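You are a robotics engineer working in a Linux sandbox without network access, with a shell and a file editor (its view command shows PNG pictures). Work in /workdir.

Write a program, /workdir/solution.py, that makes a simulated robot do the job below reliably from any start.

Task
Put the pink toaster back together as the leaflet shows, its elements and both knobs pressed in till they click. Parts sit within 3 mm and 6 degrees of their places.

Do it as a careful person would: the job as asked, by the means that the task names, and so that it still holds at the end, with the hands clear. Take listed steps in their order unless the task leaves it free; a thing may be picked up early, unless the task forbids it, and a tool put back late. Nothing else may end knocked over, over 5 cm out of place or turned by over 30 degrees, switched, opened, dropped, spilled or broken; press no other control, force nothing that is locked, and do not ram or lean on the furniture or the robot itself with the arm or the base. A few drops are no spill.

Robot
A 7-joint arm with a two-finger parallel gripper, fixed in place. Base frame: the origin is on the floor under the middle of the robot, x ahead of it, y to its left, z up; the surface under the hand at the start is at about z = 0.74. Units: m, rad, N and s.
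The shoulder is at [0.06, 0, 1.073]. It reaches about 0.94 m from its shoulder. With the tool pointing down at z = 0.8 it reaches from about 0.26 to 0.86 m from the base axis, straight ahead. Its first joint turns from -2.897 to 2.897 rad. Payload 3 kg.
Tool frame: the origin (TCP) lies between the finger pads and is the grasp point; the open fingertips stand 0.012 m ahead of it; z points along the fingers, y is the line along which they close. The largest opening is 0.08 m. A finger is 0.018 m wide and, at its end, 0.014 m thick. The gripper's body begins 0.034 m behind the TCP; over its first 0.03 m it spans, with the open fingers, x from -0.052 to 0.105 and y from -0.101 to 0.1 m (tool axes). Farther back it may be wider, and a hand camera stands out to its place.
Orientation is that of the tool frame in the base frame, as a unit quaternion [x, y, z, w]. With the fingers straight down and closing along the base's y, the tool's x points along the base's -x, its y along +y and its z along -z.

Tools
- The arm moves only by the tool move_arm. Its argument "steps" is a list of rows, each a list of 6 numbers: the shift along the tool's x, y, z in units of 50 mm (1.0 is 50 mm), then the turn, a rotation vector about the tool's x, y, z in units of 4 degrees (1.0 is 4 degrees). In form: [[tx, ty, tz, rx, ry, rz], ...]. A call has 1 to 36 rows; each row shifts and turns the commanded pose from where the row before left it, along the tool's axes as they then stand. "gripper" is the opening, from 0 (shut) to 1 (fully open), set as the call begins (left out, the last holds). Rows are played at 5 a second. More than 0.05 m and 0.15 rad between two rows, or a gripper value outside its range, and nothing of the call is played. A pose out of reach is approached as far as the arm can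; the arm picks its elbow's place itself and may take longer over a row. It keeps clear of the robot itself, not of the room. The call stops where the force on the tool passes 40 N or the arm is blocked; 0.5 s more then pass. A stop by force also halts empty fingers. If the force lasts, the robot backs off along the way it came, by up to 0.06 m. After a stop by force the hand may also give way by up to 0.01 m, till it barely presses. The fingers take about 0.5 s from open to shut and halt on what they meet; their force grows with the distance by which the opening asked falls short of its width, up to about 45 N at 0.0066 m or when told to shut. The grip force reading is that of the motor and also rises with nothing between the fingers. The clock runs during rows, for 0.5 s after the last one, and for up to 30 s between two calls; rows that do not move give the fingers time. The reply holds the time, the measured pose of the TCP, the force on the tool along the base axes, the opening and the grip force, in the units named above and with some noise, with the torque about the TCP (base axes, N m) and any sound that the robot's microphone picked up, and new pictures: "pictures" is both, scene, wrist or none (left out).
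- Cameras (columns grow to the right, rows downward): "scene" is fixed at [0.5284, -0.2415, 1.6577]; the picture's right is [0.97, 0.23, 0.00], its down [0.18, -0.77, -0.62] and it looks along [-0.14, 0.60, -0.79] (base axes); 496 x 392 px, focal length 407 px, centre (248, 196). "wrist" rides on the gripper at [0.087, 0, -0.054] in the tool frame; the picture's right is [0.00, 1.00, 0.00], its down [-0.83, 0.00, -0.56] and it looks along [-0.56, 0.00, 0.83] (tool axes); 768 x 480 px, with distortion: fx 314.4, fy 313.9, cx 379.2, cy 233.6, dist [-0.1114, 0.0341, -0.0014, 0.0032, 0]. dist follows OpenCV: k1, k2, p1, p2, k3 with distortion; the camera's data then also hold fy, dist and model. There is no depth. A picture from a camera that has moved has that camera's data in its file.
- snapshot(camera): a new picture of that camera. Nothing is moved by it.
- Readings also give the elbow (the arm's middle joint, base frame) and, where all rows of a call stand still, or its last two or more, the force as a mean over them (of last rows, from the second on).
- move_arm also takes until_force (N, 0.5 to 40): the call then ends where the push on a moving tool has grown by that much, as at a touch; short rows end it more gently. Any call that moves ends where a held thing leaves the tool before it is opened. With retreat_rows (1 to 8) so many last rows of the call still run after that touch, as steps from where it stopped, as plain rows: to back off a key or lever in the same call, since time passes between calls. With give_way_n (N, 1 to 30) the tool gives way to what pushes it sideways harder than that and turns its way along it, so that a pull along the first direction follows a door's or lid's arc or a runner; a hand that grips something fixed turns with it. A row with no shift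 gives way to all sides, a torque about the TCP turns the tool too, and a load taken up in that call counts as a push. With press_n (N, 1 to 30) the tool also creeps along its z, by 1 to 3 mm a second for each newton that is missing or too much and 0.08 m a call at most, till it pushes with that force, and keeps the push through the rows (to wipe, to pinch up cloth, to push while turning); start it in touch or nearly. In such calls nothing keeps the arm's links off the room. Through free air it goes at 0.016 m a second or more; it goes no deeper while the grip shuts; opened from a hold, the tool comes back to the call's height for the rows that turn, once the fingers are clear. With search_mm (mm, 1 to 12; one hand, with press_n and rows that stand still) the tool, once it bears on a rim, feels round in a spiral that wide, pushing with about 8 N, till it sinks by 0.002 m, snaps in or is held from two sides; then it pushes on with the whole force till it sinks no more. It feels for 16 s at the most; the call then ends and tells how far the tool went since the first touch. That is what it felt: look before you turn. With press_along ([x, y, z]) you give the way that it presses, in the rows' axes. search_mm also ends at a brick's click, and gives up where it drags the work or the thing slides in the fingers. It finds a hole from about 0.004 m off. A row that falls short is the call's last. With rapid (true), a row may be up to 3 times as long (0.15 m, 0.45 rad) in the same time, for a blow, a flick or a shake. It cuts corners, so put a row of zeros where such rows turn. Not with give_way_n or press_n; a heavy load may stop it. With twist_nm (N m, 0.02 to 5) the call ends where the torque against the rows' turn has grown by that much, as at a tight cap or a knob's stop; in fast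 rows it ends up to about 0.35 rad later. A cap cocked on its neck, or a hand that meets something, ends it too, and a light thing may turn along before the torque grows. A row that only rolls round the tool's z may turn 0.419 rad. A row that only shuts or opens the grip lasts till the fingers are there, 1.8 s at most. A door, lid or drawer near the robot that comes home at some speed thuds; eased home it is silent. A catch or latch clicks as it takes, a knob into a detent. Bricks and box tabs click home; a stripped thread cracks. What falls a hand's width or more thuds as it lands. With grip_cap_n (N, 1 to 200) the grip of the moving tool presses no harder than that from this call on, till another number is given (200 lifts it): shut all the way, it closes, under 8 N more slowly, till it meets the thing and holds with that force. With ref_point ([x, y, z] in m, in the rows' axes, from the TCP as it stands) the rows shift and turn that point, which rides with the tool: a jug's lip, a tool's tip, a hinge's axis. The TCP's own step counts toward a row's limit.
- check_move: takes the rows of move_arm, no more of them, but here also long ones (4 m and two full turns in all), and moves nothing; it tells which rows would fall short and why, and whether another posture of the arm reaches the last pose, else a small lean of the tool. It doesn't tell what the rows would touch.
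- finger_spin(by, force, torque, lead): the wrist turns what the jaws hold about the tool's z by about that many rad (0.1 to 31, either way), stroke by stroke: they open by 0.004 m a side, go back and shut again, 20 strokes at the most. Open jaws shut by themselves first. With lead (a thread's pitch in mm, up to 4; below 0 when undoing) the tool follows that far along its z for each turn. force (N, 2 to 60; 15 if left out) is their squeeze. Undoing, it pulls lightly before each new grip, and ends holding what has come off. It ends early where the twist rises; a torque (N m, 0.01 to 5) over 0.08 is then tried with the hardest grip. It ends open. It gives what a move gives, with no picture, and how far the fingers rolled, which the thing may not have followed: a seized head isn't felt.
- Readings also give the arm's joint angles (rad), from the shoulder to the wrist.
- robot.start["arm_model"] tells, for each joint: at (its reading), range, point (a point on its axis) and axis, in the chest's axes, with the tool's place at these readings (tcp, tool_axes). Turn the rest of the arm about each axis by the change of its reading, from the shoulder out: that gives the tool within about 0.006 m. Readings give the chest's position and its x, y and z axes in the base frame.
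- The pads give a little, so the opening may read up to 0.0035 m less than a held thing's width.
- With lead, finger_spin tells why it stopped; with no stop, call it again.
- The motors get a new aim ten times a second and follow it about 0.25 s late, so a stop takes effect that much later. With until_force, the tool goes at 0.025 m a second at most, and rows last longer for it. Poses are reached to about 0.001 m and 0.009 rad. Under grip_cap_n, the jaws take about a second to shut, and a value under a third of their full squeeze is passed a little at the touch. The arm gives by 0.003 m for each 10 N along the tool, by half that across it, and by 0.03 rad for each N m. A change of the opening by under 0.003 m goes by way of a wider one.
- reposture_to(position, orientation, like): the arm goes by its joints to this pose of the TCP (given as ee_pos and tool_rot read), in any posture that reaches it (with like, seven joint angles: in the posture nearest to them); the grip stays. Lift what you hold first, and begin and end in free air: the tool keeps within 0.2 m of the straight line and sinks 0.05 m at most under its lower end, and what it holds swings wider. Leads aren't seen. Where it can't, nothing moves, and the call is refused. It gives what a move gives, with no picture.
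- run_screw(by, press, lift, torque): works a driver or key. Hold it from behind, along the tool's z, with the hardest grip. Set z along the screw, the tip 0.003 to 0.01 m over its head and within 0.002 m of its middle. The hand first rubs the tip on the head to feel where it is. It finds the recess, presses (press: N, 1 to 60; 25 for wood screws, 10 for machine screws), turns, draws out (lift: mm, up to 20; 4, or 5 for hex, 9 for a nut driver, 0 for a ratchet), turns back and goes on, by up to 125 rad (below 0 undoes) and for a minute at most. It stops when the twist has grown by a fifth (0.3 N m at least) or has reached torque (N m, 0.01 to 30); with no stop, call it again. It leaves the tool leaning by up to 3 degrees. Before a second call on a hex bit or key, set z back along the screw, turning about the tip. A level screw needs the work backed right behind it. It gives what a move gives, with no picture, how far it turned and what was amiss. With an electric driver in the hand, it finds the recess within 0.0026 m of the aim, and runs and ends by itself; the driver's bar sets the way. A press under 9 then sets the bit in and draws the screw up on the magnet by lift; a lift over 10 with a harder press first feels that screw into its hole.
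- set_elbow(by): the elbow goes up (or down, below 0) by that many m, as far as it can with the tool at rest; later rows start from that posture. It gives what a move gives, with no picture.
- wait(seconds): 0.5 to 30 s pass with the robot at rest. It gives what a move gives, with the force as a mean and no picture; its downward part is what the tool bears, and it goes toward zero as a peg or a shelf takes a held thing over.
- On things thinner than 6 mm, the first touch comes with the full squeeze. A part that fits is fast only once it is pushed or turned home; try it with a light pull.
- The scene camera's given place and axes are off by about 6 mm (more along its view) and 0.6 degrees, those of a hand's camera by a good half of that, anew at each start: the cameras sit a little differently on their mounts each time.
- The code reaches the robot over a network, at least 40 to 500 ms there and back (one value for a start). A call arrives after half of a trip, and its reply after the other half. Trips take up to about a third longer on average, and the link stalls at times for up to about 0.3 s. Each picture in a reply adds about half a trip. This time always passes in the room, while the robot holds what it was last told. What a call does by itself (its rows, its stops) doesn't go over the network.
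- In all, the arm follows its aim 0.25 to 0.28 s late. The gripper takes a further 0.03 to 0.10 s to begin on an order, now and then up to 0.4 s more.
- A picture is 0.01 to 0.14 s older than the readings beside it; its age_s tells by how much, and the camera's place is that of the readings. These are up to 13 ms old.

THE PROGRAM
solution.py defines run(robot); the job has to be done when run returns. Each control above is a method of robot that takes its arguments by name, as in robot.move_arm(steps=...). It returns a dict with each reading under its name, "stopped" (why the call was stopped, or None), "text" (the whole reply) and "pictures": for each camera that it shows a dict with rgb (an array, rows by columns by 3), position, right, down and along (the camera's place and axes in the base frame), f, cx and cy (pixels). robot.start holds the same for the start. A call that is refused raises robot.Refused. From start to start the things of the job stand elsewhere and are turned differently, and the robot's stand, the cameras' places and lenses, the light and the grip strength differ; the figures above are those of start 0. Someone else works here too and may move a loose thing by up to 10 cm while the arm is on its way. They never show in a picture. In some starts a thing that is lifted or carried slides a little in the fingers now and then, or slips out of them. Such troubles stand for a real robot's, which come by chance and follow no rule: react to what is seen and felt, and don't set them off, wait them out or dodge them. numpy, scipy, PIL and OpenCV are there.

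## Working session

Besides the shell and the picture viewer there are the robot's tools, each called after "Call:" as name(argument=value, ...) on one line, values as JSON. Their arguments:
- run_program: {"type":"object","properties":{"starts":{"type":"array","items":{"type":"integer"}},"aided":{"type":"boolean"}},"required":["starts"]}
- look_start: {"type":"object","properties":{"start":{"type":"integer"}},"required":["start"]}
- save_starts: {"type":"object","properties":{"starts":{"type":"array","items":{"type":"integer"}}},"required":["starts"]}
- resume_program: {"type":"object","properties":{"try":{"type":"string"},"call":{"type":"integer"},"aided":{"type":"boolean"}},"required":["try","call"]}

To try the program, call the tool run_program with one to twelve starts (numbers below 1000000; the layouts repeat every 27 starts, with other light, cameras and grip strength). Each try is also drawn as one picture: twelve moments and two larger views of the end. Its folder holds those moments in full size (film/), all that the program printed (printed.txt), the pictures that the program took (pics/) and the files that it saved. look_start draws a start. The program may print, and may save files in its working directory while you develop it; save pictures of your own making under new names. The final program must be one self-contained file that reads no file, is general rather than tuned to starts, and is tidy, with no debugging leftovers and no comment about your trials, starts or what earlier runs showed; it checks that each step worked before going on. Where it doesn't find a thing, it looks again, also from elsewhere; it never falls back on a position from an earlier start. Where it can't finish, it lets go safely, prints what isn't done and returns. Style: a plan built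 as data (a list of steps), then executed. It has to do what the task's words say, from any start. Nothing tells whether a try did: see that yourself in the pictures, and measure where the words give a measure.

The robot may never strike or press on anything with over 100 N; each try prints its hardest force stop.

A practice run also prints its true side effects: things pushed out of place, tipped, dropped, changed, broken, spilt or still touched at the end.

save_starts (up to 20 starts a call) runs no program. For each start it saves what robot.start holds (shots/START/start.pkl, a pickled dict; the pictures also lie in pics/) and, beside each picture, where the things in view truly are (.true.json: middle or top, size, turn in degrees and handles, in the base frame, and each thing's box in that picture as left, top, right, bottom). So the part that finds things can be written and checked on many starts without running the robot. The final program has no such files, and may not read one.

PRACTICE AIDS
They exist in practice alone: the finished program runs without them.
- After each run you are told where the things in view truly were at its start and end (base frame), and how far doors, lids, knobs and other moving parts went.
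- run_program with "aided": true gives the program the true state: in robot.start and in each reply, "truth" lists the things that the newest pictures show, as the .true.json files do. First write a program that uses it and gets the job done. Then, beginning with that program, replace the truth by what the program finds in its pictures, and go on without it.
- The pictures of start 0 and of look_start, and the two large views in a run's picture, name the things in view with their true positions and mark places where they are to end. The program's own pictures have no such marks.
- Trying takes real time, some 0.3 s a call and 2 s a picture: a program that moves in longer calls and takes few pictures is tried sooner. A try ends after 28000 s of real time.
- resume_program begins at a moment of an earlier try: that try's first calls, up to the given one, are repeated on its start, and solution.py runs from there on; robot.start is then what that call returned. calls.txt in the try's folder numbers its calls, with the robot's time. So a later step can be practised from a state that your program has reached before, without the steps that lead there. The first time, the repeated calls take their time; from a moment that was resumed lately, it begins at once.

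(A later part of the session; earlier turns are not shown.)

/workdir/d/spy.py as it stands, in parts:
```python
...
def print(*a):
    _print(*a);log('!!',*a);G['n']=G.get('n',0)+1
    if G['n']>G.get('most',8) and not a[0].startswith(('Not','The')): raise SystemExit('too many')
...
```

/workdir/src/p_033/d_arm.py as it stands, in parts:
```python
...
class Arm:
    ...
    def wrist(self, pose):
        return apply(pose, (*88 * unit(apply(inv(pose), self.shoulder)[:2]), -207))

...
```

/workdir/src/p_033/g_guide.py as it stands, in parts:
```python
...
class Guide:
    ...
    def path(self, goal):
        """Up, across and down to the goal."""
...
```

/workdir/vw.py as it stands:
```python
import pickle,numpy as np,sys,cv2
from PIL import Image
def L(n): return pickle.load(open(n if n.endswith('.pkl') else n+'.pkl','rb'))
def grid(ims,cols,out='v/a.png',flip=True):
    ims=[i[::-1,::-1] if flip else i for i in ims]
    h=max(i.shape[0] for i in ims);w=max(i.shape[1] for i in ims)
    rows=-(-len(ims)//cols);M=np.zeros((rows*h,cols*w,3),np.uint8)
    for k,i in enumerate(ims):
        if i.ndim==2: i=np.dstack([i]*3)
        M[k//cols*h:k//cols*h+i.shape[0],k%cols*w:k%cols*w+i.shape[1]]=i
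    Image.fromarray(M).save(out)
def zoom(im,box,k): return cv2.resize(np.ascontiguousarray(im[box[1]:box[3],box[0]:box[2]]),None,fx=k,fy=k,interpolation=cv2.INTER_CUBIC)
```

View /workdir/v/a.png

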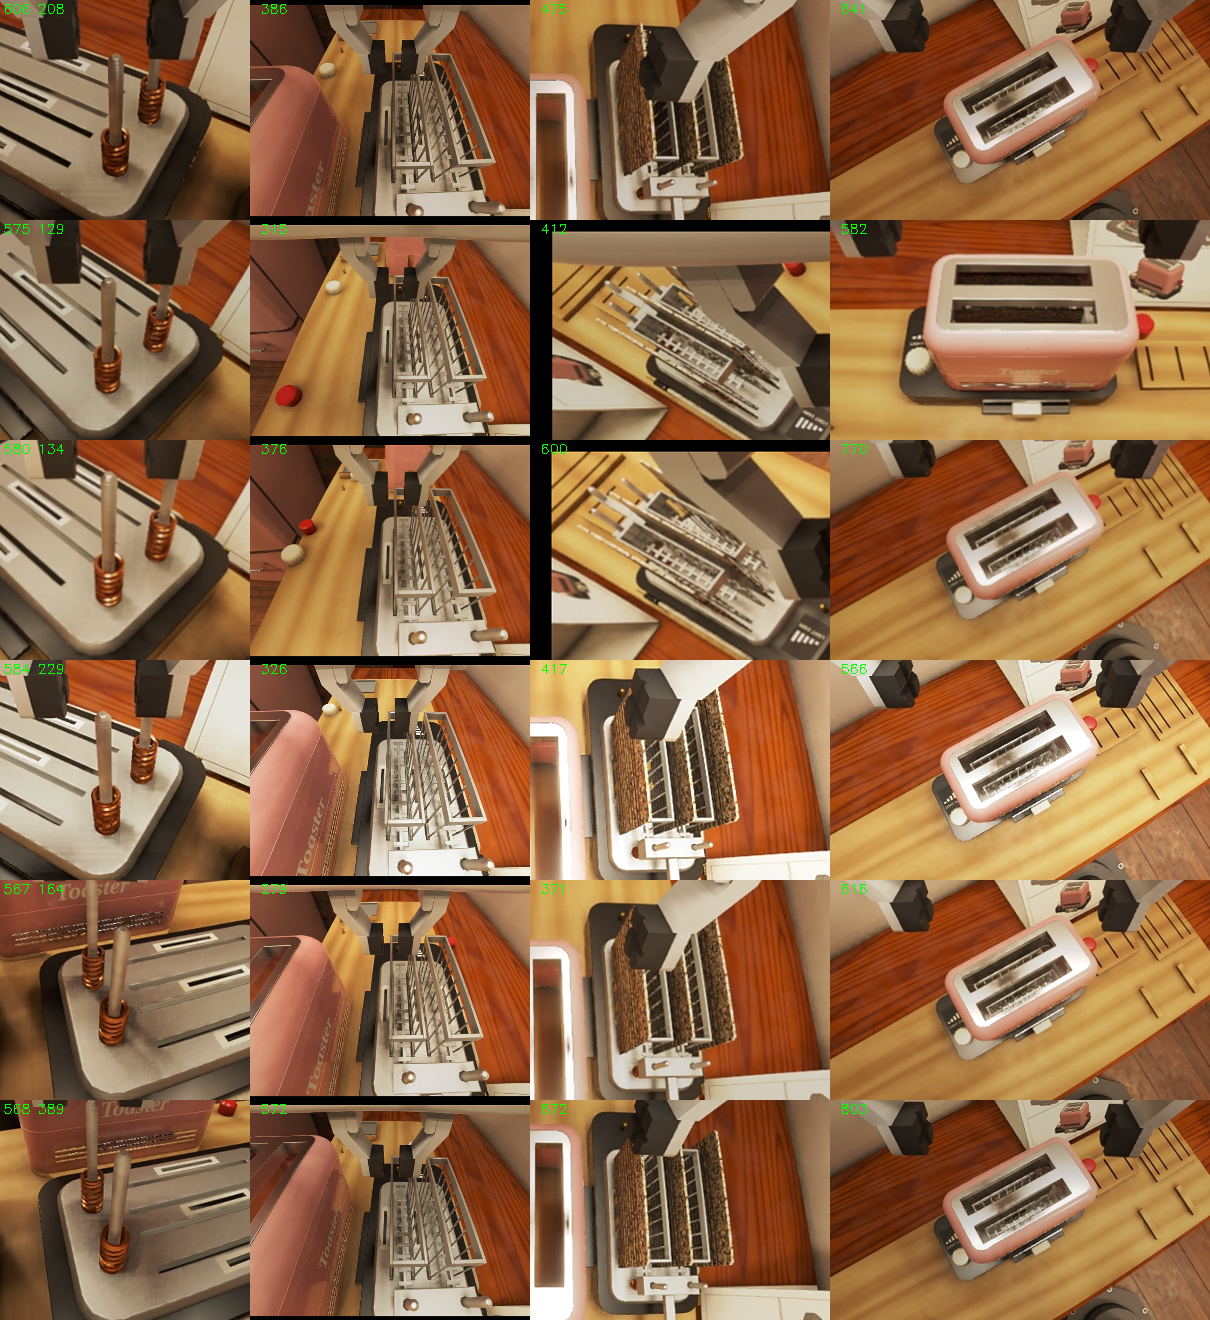

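```bash
cd /workdir; md5sum solution.py
```

```text
10e8e6d060eac8bc099699349733d977  solution.py
```

Call:
run_program(starts=[571,572,573,581,583,562])

```text
start 571: the program ran to its end; ended at 868 s after 590 calls; force stops 0; side effects: none; picture: runs/034_start571/film.png
truly, at the start (base frame, m): copper spring middle [0.262, 0.27, 0.767], turned 154.0 degrees; copper spring middle [0.242, 0.328, 0.767], turned -159.0 degrees; bread carriage middle [0.465, 0.136, 0.773], turned -45.0 degrees; wire guard middle [0.583, 0.216, 0.79], turned 45.0 degrees; wire guard middle [0.681, 0.064, 0.753], turned -165.0 degrees; pink toaster shell middle [0.133, 0.692, 0.817], turned -45.0 degrees; crumb tray middle [0.02, 0.61, 0.762], turned 45.0 degrees; heating element middle [0.475, 0.324, 0.801], turned 45.0 degrees; heating element middle [0.506, 0.293, 0.801], turned 45.0 degrees; heating element middle [0.536, 0.263, 0.801], turned 45.0 degrees; red lever knob middle [0.146, 0.472, 0.762], turned 105.0 degrees; cream dial middle [0.148, 0.387, 0.761], turned 71.0 degrees; toaster base middle [0.345, 0.461, 0.81], turned -45.0 degrees; toaster parts board middle [0.309, 0.415, 0.754], turned -45.0 degrees; toaster leaflet middle [0.693, 0.395, 0.873], turned -45.0 degrees
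truly, at the end (base frame, m): bread carriage middle [0.394, 0.422, 0.832], turned -45.0 degrees; wire guard middle [0.375, 0.471, 0.82], turned 135.0 degrees; wire guard middle [0.345, 0.441, 0.82], turned 135.0 degrees; pink toaster shell middle [0.366, 0.45, 0.847], turned -45.0 degrees; crumb tray middle [0.35, 0.436, 0.77], turned -45.0 degrees; heating element middle [0.357, 0.459, 0.832], turned 135.0 degrees; heating element middle [0.387, 0.488, 0.832], turned 135.0 degrees; heating element middle [0.327, 0.429, 0.832], turned 135.0 degrees; red lever knob middle [0.459, 0.357, 0.847], turned -48.0 degrees; toaster base middle [0.345, 0.461, 0.81], turned -45.0 degrees; toaster parts board middle [0.309, 0.415, 0.754], turned -45.0 degrees; toaster leaflet middle [0.693, 0.395, 0.873], turned -45.0 degrees
truly, parts that move: top dresser drawer slides from 0 (shut) to 475 (open) mm: 0 at the start, 0 to 0 on the way, 0 at the end; second dresser drawer slides from 0 (shut) to 475 (open) mm: 0 at the start, 0 to 0 on the way, 0 at the end
back guard: the guard slipped out of the fingers
The toaster is together.

start 572: the program ran to its end; ended at 1092 s after 691 calls; force stops 0; side effects: none; picture: runs/034_start572/film.png
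truly, at the start (base frame, m): copper spring middle [0.482, 0.269, 0.767], turned -135.0 degrees; copper spring middle [0.768, 0.426, 0.755], turned -4.0 degrees; bread carriage middle [0.525, -0.032, 0.773], turned -90.0 degrees; wire guard middle [0.665, -0.06, 0.79], turned 0.0 degrees; wire guard middle [0.665, -0.13, 0.79], turned 0.0 degrees; pink toaster shell middle [0.683, 0.595, 0.817], turned -90.0 degrees; crumb tray middle [0.545, 0.617, 0.762], turned 0.0 degrees; heating element middle [0.665, 0.093, 0.801], turned 0.0 degrees; heating element middle [0.665, 0.05, 0.801], turned 0.0 degrees; heating element middle [0.665, 0.007, 0.801], turned 0.0 degrees; red lever knob middle [0.487, 0.347, 0.762], turned 12.0 degrees; cream dial middle [0.517, 0.457, 0.761], turned 162.0 degrees; toaster parts board middle [0.612, 0.275, 0.754], turned -90.0 degrees; toaster base middle [0.67, 0.283, 0.81], turned -90.0 degrees
truly, at the end (base frame, m): bread carriage middle [0.677, 0.22, 0.832], turned -90.0 degrees; wire guard middle [0.698, 0.268, 0.82], turned 90.0 degrees; pink toaster shell middle [0.677, 0.26, 0.847], turned -90.0 degrees; crumb tray middle [0.656, 0.259, 0.77], turned -90.0 degrees; heating element middle [0.677, 0.272, 0.832], turned 90.0 degrees; heating element middle [0.719, 0.272, 0.832], turned 90.0 degrees; red lever knob middle [0.677, 0.129, 0.847], turned -18.0 degrees; cream dial middle [0.655, 0.394, 0.791], turned -32.0 degrees; toaster base middle [0.67, 0.282, 0.81], turned -90.0 degrees; toaster parts board middle [0.612, 0.275, 0.754], turned -90.0 degrees
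back spring: the spring is not where it was
front element: the element slipped out of the fingers
crumb tray: the tray slipped out of the fingers
The toaster is together.

start 573: the program ran to its end; ended at 821 s after 518 calls; force stops 0; side effects: none; picture: runs/034_start573/film.png
truly, at the start (base frame, m): copper spring middle [0.42, 0.352, 0.767], turned 40.0 degrees; bread carriage middle [0.475, -0.082, 0.773], turned -90.0 degrees; wire guard middle [0.615, -0.11, 0.79], turned 0.0 degrees; wire guard middle [0.615, -0.18, 0.79], turned 0.0 degrees; pink toaster shell middle [0.633, 0.545, 0.817], turned -90.0 degrees; crumb tray middle [0.495, 0.567, 0.762], turned 0.0 degrees; heating element middle [0.615, 0.043, 0.801], turned 0.0 degrees; heating element middle [0.615, 0.0, 0.801], turned 0.0 degrees; heating element middle [0.615, -0.043, 0.801], turned 0.0 degrees; red lever knob middle [0.429, 0.41, 0.762], turned 25.0 degrees; cream dial middle [0.527, 0.4, 0.761], turned -90.0 degrees; toaster parts board middle [0.562, 0.225, 0.754], turned -90.0 degrees; toaster base middle [0.62, 0.233, 0.81], turned -90.0 degrees; toaster leaflet middle [0.815, -0.085, 0.873], turned -90.0 degrees
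truly, at the end (base frame, m): bread carriage middle [0.627, 0.17, 0.832], turned -90.0 degrees; wire guard middle [0.648, 0.217, 0.82], turned 90.0 degrees; wire guard middle [0.606, 0.218, 0.82], turned 90.0 degrees; pink toaster shell middle [0.628, 0.21, 0.847], turned -90.0 degrees; crumb tray middle [0.606, 0.211, 0.77], turned -90.0 degrees; heating element middle [0.627, 0.222, 0.832], turned 90.0 degrees; heating element middle [0.669, 0.222, 0.832], turned 90.0 degrees; heating element middle [0.585, 0.222, 0.832], turned 90.0 degrees; red lever knob middle [0.627, 0.079, 0.847], turned -35.0 degrees; cream dial middle [0.605, 0.344, 0.791], turned -150.0 degrees; toaster base middle [0.62, 0.232, 0.81], turned -90.0 degrees; toaster parts board middle [0.562, 0.225, 0.754], turned -90.0 degrees; toaster leaflet middle [0.815, -0.085, 0.873], turned -90.0 degrees
back spring: the spring slipped out of the fingers
The toaster is together.

start 581: the program ran to its end; ended at 928 s after 485 calls; force stops 0; side effects: none; picture: runs/034_start581/film.png
truly, at the start (base frame, m): copper spring middle [0.205, 0.602, 0.767], turned 166.0 degrees; bread carriage middle [0.571, 0.243, 0.773], turned -45.0 degrees; wire guard middle [0.799, 0.201, 0.778], turned -174.0 degrees; wire guard middle [0.739, 0.272, 0.79], turned 45.0 degrees; pink toaster shell middle [0.239, 0.798, 0.817], turned -45.0 degrees; crumb tray middle [0.126, 0.716, 0.762], turned 45.0 degrees; heating element middle [0.581, 0.43, 0.801], turned 45.0 degrees; heating element middle [0.612, 0.399, 0.801], turned 45.0 degrees; heating element middle [0.642, 0.369, 0.801], turned 45.0 degrees; red lever knob middle [0.346, 0.412, 0.762], turned -148.0 degrees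; cream dial middle [0.149, 0.589, 0.761], turned 47.0 degrees; toaster parts board middle [0.415, 0.521, 0.754], turned -45.0 degrees; toaster base middle [0.451, 0.567, 0.81], turned -45.0 degrees
truly, at the end (base frame, m): bread carriage middle [0.5, 0.528, 0.832], turned -45.0 degrees; wire guard middle [0.481, 0.577, 0.82], turned 135.0 degrees; pink toaster shell middle [0.472, 0.557, 0.847], turned -45.0 degrees; crumb tray middle [0.457, 0.542, 0.77], turned -45.0 degrees; heating element middle [0.463, 0.565, 0.832], turned 135.0 degrees; heating element middle [0.493, 0.595, 0.832], turned 135.0 degrees; red lever knob middle [0.565, 0.463, 0.847], turned -180.0 degrees; cream dial middle [0.362, 0.636, 0.791], turned -164.0 degrees; toaster base middle [0.451, 0.568, 0.81], turned -45.0 degrees; toaster parts board middle [0.415, 0.521, 0.754], turned -45.0 degrees
The toaster is together.

start 583: the program ran to its end; ended at 784 s after 465 calls; force stops 0; side effects: none; picture: runs/034_start583/film.png
truly, at the start (base frame, m): copper spring middle [0.18, 0.666, 0.767], turned -139.0 degrees; copper spring middle [0.349, 0.672, 0.755], turned -87.0 degrees; bread carriage middle [0.429, 0.243, 0.773], turned -45.0 degrees; wire guard middle [0.548, 0.322, 0.79], turned 45.0 degrees; wire guard middle [0.658, 0.202, 0.784], turned -39.0 degrees; pink toaster shell middle [0.098, 0.798, 0.817], turned -45.0 degrees; crumb tray middle [-0.016, 0.716, 0.762], turned 45.0 degrees; heating element middle [0.44, 0.43, 0.801], turned 45.0 degrees; heating element middle [0.47, 0.399, 0.801], turned 45.0 degrees; heating element middle [0.501, 0.369, 0.801], turned 45.0 degrees; red lever knob middle [0.18, 0.457, 0.762],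 turned -154.0 degrees; cream dial middle [0.139, 0.643, 0.761], turned 133.0 degrees; toaster parts board middle [0.274, 0.521, 0.754], turned -45.0 degrees; toaster base middle [0.309, 0.567, 0.81], turned -45.0 degrees; toaster leaflet middle [0.672, 0.481, 0.873], turned -45.0 degrees
truly, at the end (base frame, m): bread carriage middle [0.359, 0.528, 0.832], turned -45.0 degrees; wire guard middle [0.34, 0.577, 0.82], turned 135.0 degrees; wire guard middle [0.31, 0.547, 0.82], turned 135.0 degrees; pink toaster shell middle [0.331, 0.556, 0.847], turned -45.0 degrees; crumb tray middle [0.316, 0.541, 0.77], turned -45.0 degrees; heating element middle [0.352, 0.595, 0.832], turned 135.0 degrees; heating element middle [0.292, 0.535, 0.832], turned 135.0 degrees; red lever knob middle [0.423, 0.464, 0.847], turned 176.0 degrees; cream dial middle [0.22, 0.636, 0.791], turned 58.0 degrees; toaster base middle [0.309, 0.567, 0.81], turned -45.0 degrees; toaster parts board middle [0.274, 0.521, 0.754], turned -45.0 degrees; toaster leaflet middle [0.672, 0.481, 0.873], turned -45.0 degrees
truly, parts that move: pink mailer front wall turns from 90 (shut) to 0 (open) degrees: -0 at the start, -0 to -0 on the way, -0 at the end; pink mailer left front ear turns from 90 (shut) to 0 (open) degrees: 0 at the start, 0 to 0 on the way, 0 at the end; pink mailer right front ear turns from 90 (shut) to 0 (open) degrees: -0.1 at the start, -0.1 to -0.1 on the way, -0.1 at the end; top dresser drawer slides from 0 (shut) to 475 (open) mm: 0 at the start, 0 to 0 on the way, 0 at the end
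The toaster is together.

start 562: the program ran to its end; ended at 983 s after 520 calls; force stops 0; side effects: none; picture: runs/034_start562/film.png
truly, at the start (base frame, m): copper spring middle [0.365, 0.41, 0.767], turned -90.0 degrees; copper spring middle [0.621, 0.302, 0.755], turned 126.0 degrees; bread carriage middle [0.375, -0.132, 0.773], turned -90.0 degrees; wire guard middle [0.515, -0.16, 0.79], turned 0.0 degrees; wire guard middle [0.421, -0.329, 0.753], turned -32.0 degrees; pink toaster shell middle [0.647, 0.498, 0.813], turned 92.0 degrees; crumb tray middle [0.395, 0.517, 0.762], turned 0.0 degrees; heating element middle [0.515, -0.007, 0.801], turned 0.0 degrees; heating element middle [0.515, -0.05, 0.801], turned 0.0 degrees; heating element middle [0.515, -0.093, 0.801], turned 0.0 degrees; red lever knob middle [0.333, 0.297, 0.762], turned -40.0 degrees; cream dial middle [0.365, 0.368, 0.761], turned -87.0 degrees; toaster base middle [0.52, 0.183, 0.81], turned -90.0 degrees; toaster parts board middle [0.462, 0.175, 0.754], turned -90.0 degrees
truly, at the end (base frame, m): bread carriage middle [0.527, 0.12, 0.832], turned -90.0 degrees; wire guard middle [0.547, 0.169, 0.82], turned 90.0 degrees; pink toaster shell middle [0.526, 0.161, 0.847], turned -90.0 degrees; crumb tray middle [0.506, 0.16, 0.77], turned -90.0 degrees; heating element middle [0.527, 0.172, 0.832], turned 90.0 degrees; heating element middle [0.569, 0.172, 0.832], turned 90.0 degrees; red lever knob middle [0.527, 0.029, 0.847], turned -160.0 degrees; cream dial middle [0.505, 0.294, 0.791], turned -35.0 degrees; toaster base middle [0.52, 0.183, 0.81], turned -90.0 degrees; toaster parts board middle [0.462, 0.175, 0.754], turned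 -90.0 degrees
truly, parts that move: top dresser drawer slides from 0 (shut) to 475 (open) mm: 0 at the start, 0 to 0 on the way, 0 at the end
The toaster is together.
```

```bash
cd /workdir; rm v/a.png; python chk.py 034:571:357:459:-45 034:572:677:272:-90 034:573:627:222:-90 034:581:463:565:-45 034:583:322:565:-45 034:562:527:172:-90 && ls -la v/a.png
python - <<'E'
import numpy as np
# end places (mm) from the listings: base, yaw, then the parts that were in view
T={606:((309,497),-45,dict(car=(358,458),gb=(340,507),gf=(310,477),sh=(331,486),tr=(315,472),em=(322,494),eb=(352,524),ef=(292,465),kn=(423,393),di=(220,565))),
575:((570,282),-90,dict(car=(577,220),gb=(597,268),sh=(576,259),tr=(556,260),em=(577,272),eb=(619,272),kn=(577,129),di=(555,394))),
580:((620,232),-90,dict(car=(627,170),gb=(648,218),gf=(606,218),sh=(627,209),tr=(606,211),em=(627,222),eb=(669,222),ef=(585,222),kn=(627,78))),
584:((309,426),-45,dict(car=(359,387),gb=(339,436),gf=(310,406),sh=(330,415),tr=(315,400),em=(322,424),eb=(352,453),ef=(292,394),kn=(423,322))),
567:((380,497),-45,dict(car=(429,457),gb=(411,506),gf=(381,476),sh=(402,486),tr=(386,471),em=(393,494),eb=(422,524),ef=(363,464),kn=(494,393),di=(291,565))),
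568:((309,567),-45,dict(car=(359,528),gb=(340,577),gf=(309,547),sh=(329,557),tr=(315,542),em=(322,565),eb=(351,595),kn=(423,464),di=(220,636))),
571:((345,461),-45,dict(car=(394,422),gb=(375,471),gf=(345,441),sh=(366,450),tr=(350,436),em=(357,459),eb=(387,488),ef=(327,429),kn=(459,357))),
572:((670,282),-90,dict(car=(677,220),gb=(698,268),sh=(677,260),tr=(656,259),em=(677,272),eb=(719,272),kn=(677,129),di=(655,394))),
573:((620,232),-90,dict(car=(627,170),gb=(648,217),gf=(606,218),sh=(628,210),tr=(606,211),em=(627,222),eb=(669,222),ef=(585,222),kn=(627,79),di=(605,344))),
581:((451,568),-45,dict(car=(500,528),gb=(481,577),sh=(472,557),tr=(457,542),em=(463,565),eb=(493,595),kn=(565,463),di=(362,636))),
583:((309,567),-45,dict(car=(359,528),gb=(340,577),gf=(310,547),sh=(331,556),tr=(316,541),eb=(352,595),ef=(292,535),kn=(423,464),di=(220,636))),
562:((520,183),-90,dict(car=(527,120),gb=(547,169),sh=(526,161),tr=(506,160),em=(527,172),eb=(569,172),kn=(527,29),di=(505,294)))}
seat=dict(car=(63.5,0),gb=(15.6,21),gf=(15.6,-21),sh=(23.5,0),tr=(23.4,-22.3),em=(11.7,0),eb=(11.7,42),ef=(11.7,-42),kn=(156,0),di=(-110.6,-21.8))
for k in seat:
    D=np.array([(complex(*p[k])-complex(*b))*np.exp(-1j*np.radians(y))-6.75j for b,y,p in T.values() if k in p])
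    print(k,len(D),'mean',np.round(D.mean(),1),'spread %.1f'%abs(D-D.mean()).max(),'from my seat %.1f'%abs(D-complex(*seat[k])).max())
E
md5sum solution.py runs/033_start606/solution.py runs/034_start562/solution.py; grep -cE "truth|open\(|pickle|imwrite|dev only" solution.py
```

```text
car 12 mean (62.5+0.4j) spread 0.8 from my seat 1.5
gb 12 mean (14.5+21.4j) spread 1.2 from my seat 1.8
gf 8 mean (14.5-20.6j) spread 1.1 from my seat 1.6
sh 12 mean (22.6+0.4j) spread 1.4 from my seat 2.3
tr 12 mean (22.2-20.7j) spread 1.2 from my seat 2.9
em 11 mean (10.5+0.4j) spread 0.8 from my seat 1.8
eb 12 mean (10.5+42.4j) spread 1.0 from my seat 1.9
ef 7 mean (10.4-41.7j) spread 1.0 from my seat 1.8
kn 12 mean (153.8+0.4j) spread 1.3 from my seat 3.0
di 9 mean (-111.5-21.5j) spread 0.7 from my seat 1.4
10e8e6d060eac8bc099699349733d977  solution.py
10e8e6d060eac8bc099699349733d977  runs/033_start606/solution.py
10e8e6d060eac8bc099699349733d977  runs/034_start562/solution.py
0Traceback (most recent call last):
  File "/workdir/chk.py", line 24, in <module>
    g=at((15,-21),20,132,150)[-1];c=at((102,0),25,146,165)[-1];sp=[i for i in at((102,-21),14,110,142) if i<c][-1]
      ~~~~~~~~~~~~~~~~~~~~~~~^^^^
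IndexError: list index out of range
```

```bash
cd /workdir && sed -i 's/g=at((15,-21),20,132,150)\[-1\];c=at((102,0),25,146,165)\[-1\]/g=at((15,-21),28,120,160)[-1];print(s,P[g]["n"],tcp(P[g]).round());c=[i for i in at((102,0),30,144,168) if i<g][-1]/' chk.py && python chk.py 034:571:357:459:-45 034:572:677:272:-90 034:573:627:222:-90 034:581:463:565:-45 034:583:322:565:-45 034:562:527:172:-90 && ls -la v/a.png; for s in 571 572 573 581 583 562; do ls runs/034_start$s/pics | wc -l; done
```

```text
571 377 [ 18. -32. 141.]
572 293 [ 14. -32. 144.]
573 319 [ 13. -33. 150.]
581 321 [ 15. -32. 142.]
583 242 [ 15. -33. 141.]
562 334 [ 15. -33. 142.]
-rw-r--r-- 1 agent agent 2284310 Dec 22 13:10 v/a.png
198
270
172
174
158
178
```

View /workdir/v/a.png

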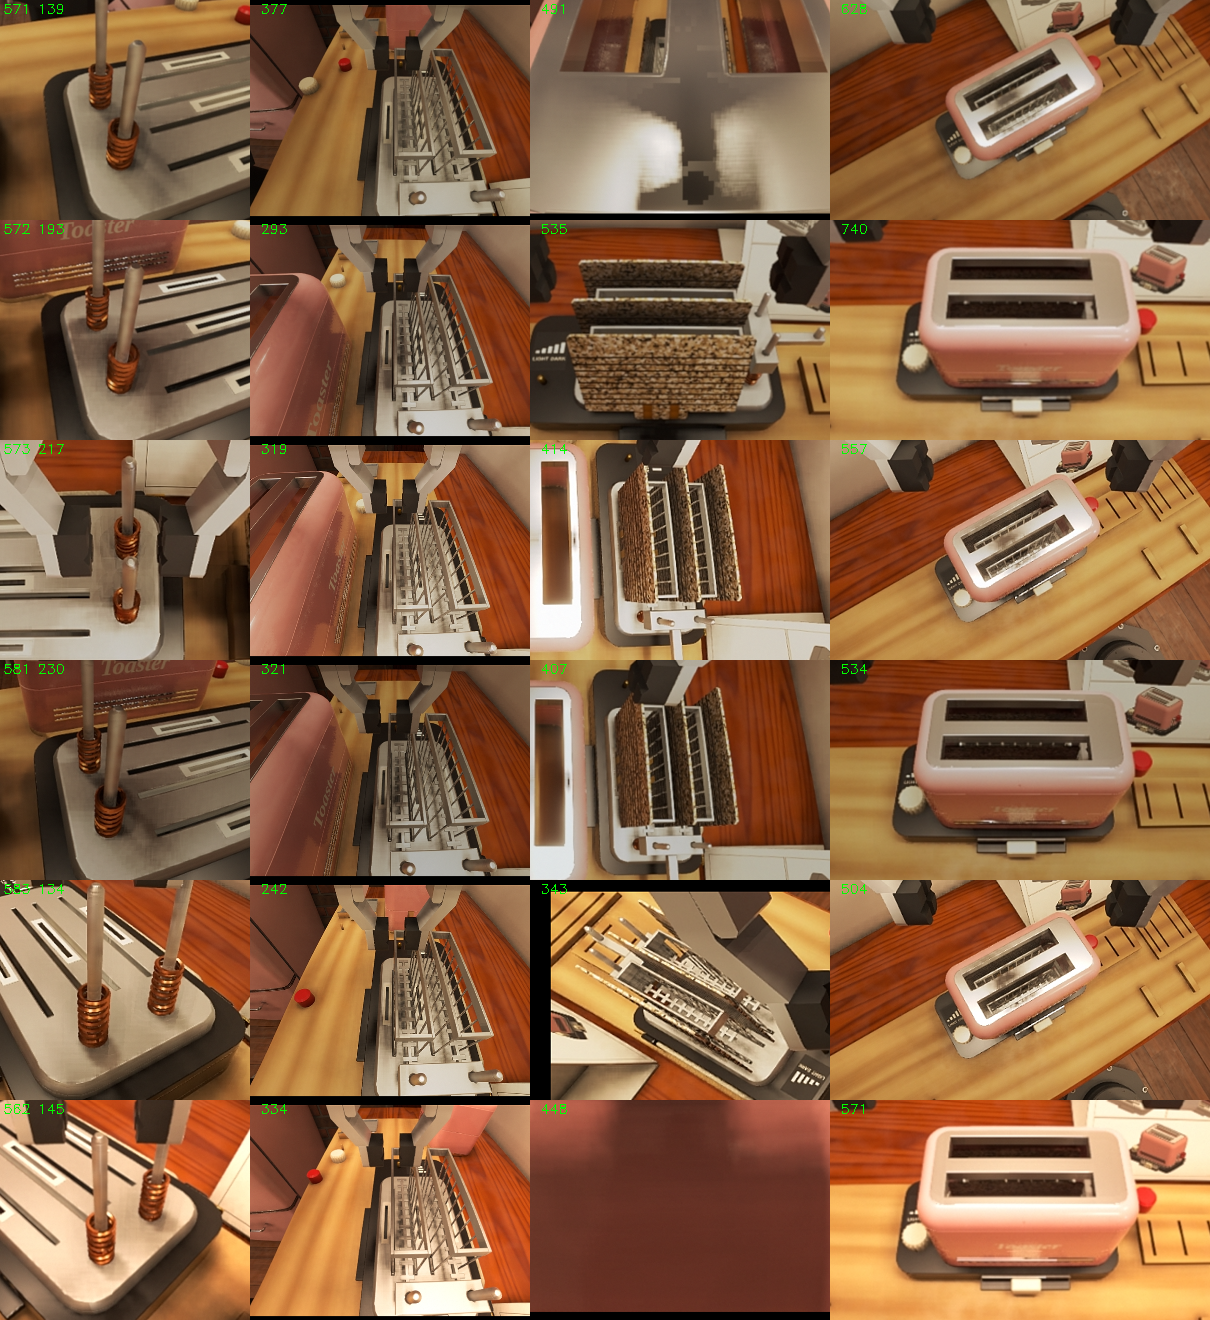

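```bash
cd /workdir && ls runs/034_start562/film | tr '\n' ' '; grep -E "^4[0-9][0-9] .*snapshot|^3[89][0-9] .*snapshot" runs/034_start562/calls.txt | head -12 | tr '\n' ';'; python - <<'E'
import glob,os,numpy as np,cv2
from PIL import Image
from vw import grid
F=[f for f in sorted(glob.glob('runs/034_start562/pics/*wrist.png')) if 420<int(os.path.basename(f)[:3])<480];print([os.path.basename(f)[:3] for f in F])
ims=[cv2.resize(np.array(Image.open(f).convert('RGB'))[::-1,::-1],(512,320)) for f in F[:6]]
ims+=[cv2.resize(np.array(Image.open(f).convert('RGB')),(405,320)) for f in sorted(glob.glob('runs/034_start562/film/*.png'))[8:11]]
grid(ims,3,flip=False)
E
```

```text
00_0s.png 01_37s.png 02_64s.png 03_102s.png 04_177s.png 05_222s.png 06_320s.png 07_398s.png 08_549s.png 09_761s.png 10_844s.png 11_983s.png 382 708.3 s snapshot;385 714.1 s snapshot;389 721.0 s snapshot;401 746.1 s snapshot;416 772.5 s snapshot;420 780.7 s snapshot;423 788.4 s snapshot;426 792.7 s snapshot;429 797.5 s snapshot;432 801.6 s snapshot;435 806.5 s snapshot;439 811.1 s snapshot;['428', '431', '435', '448', '464', '468', '471', '474', '477']
```

View /workdir/v/a.png

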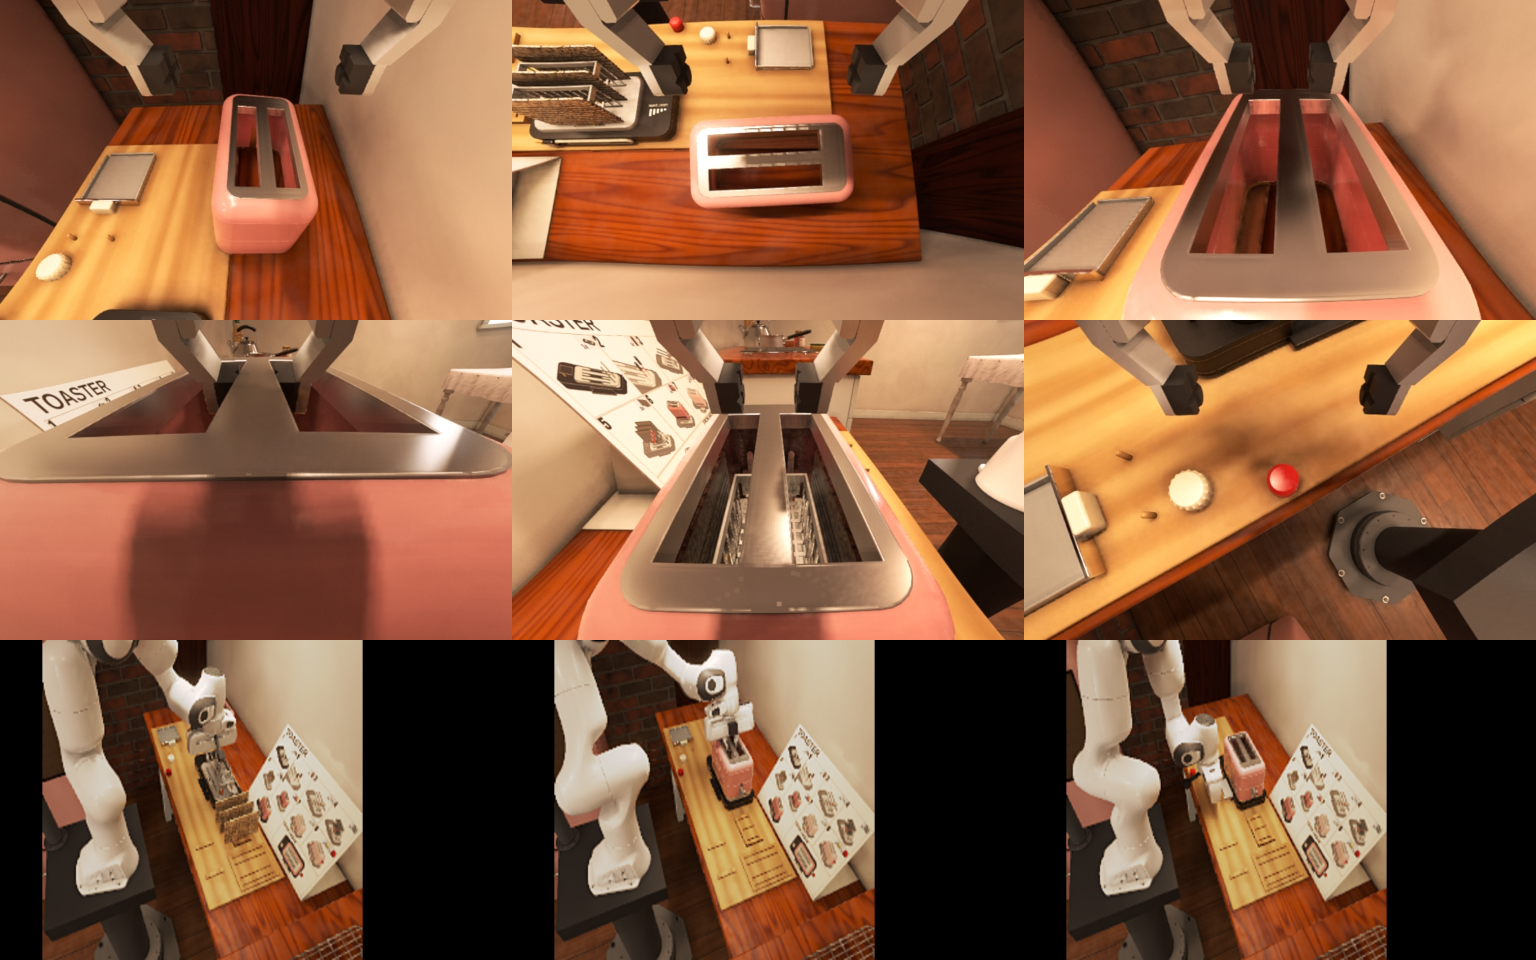

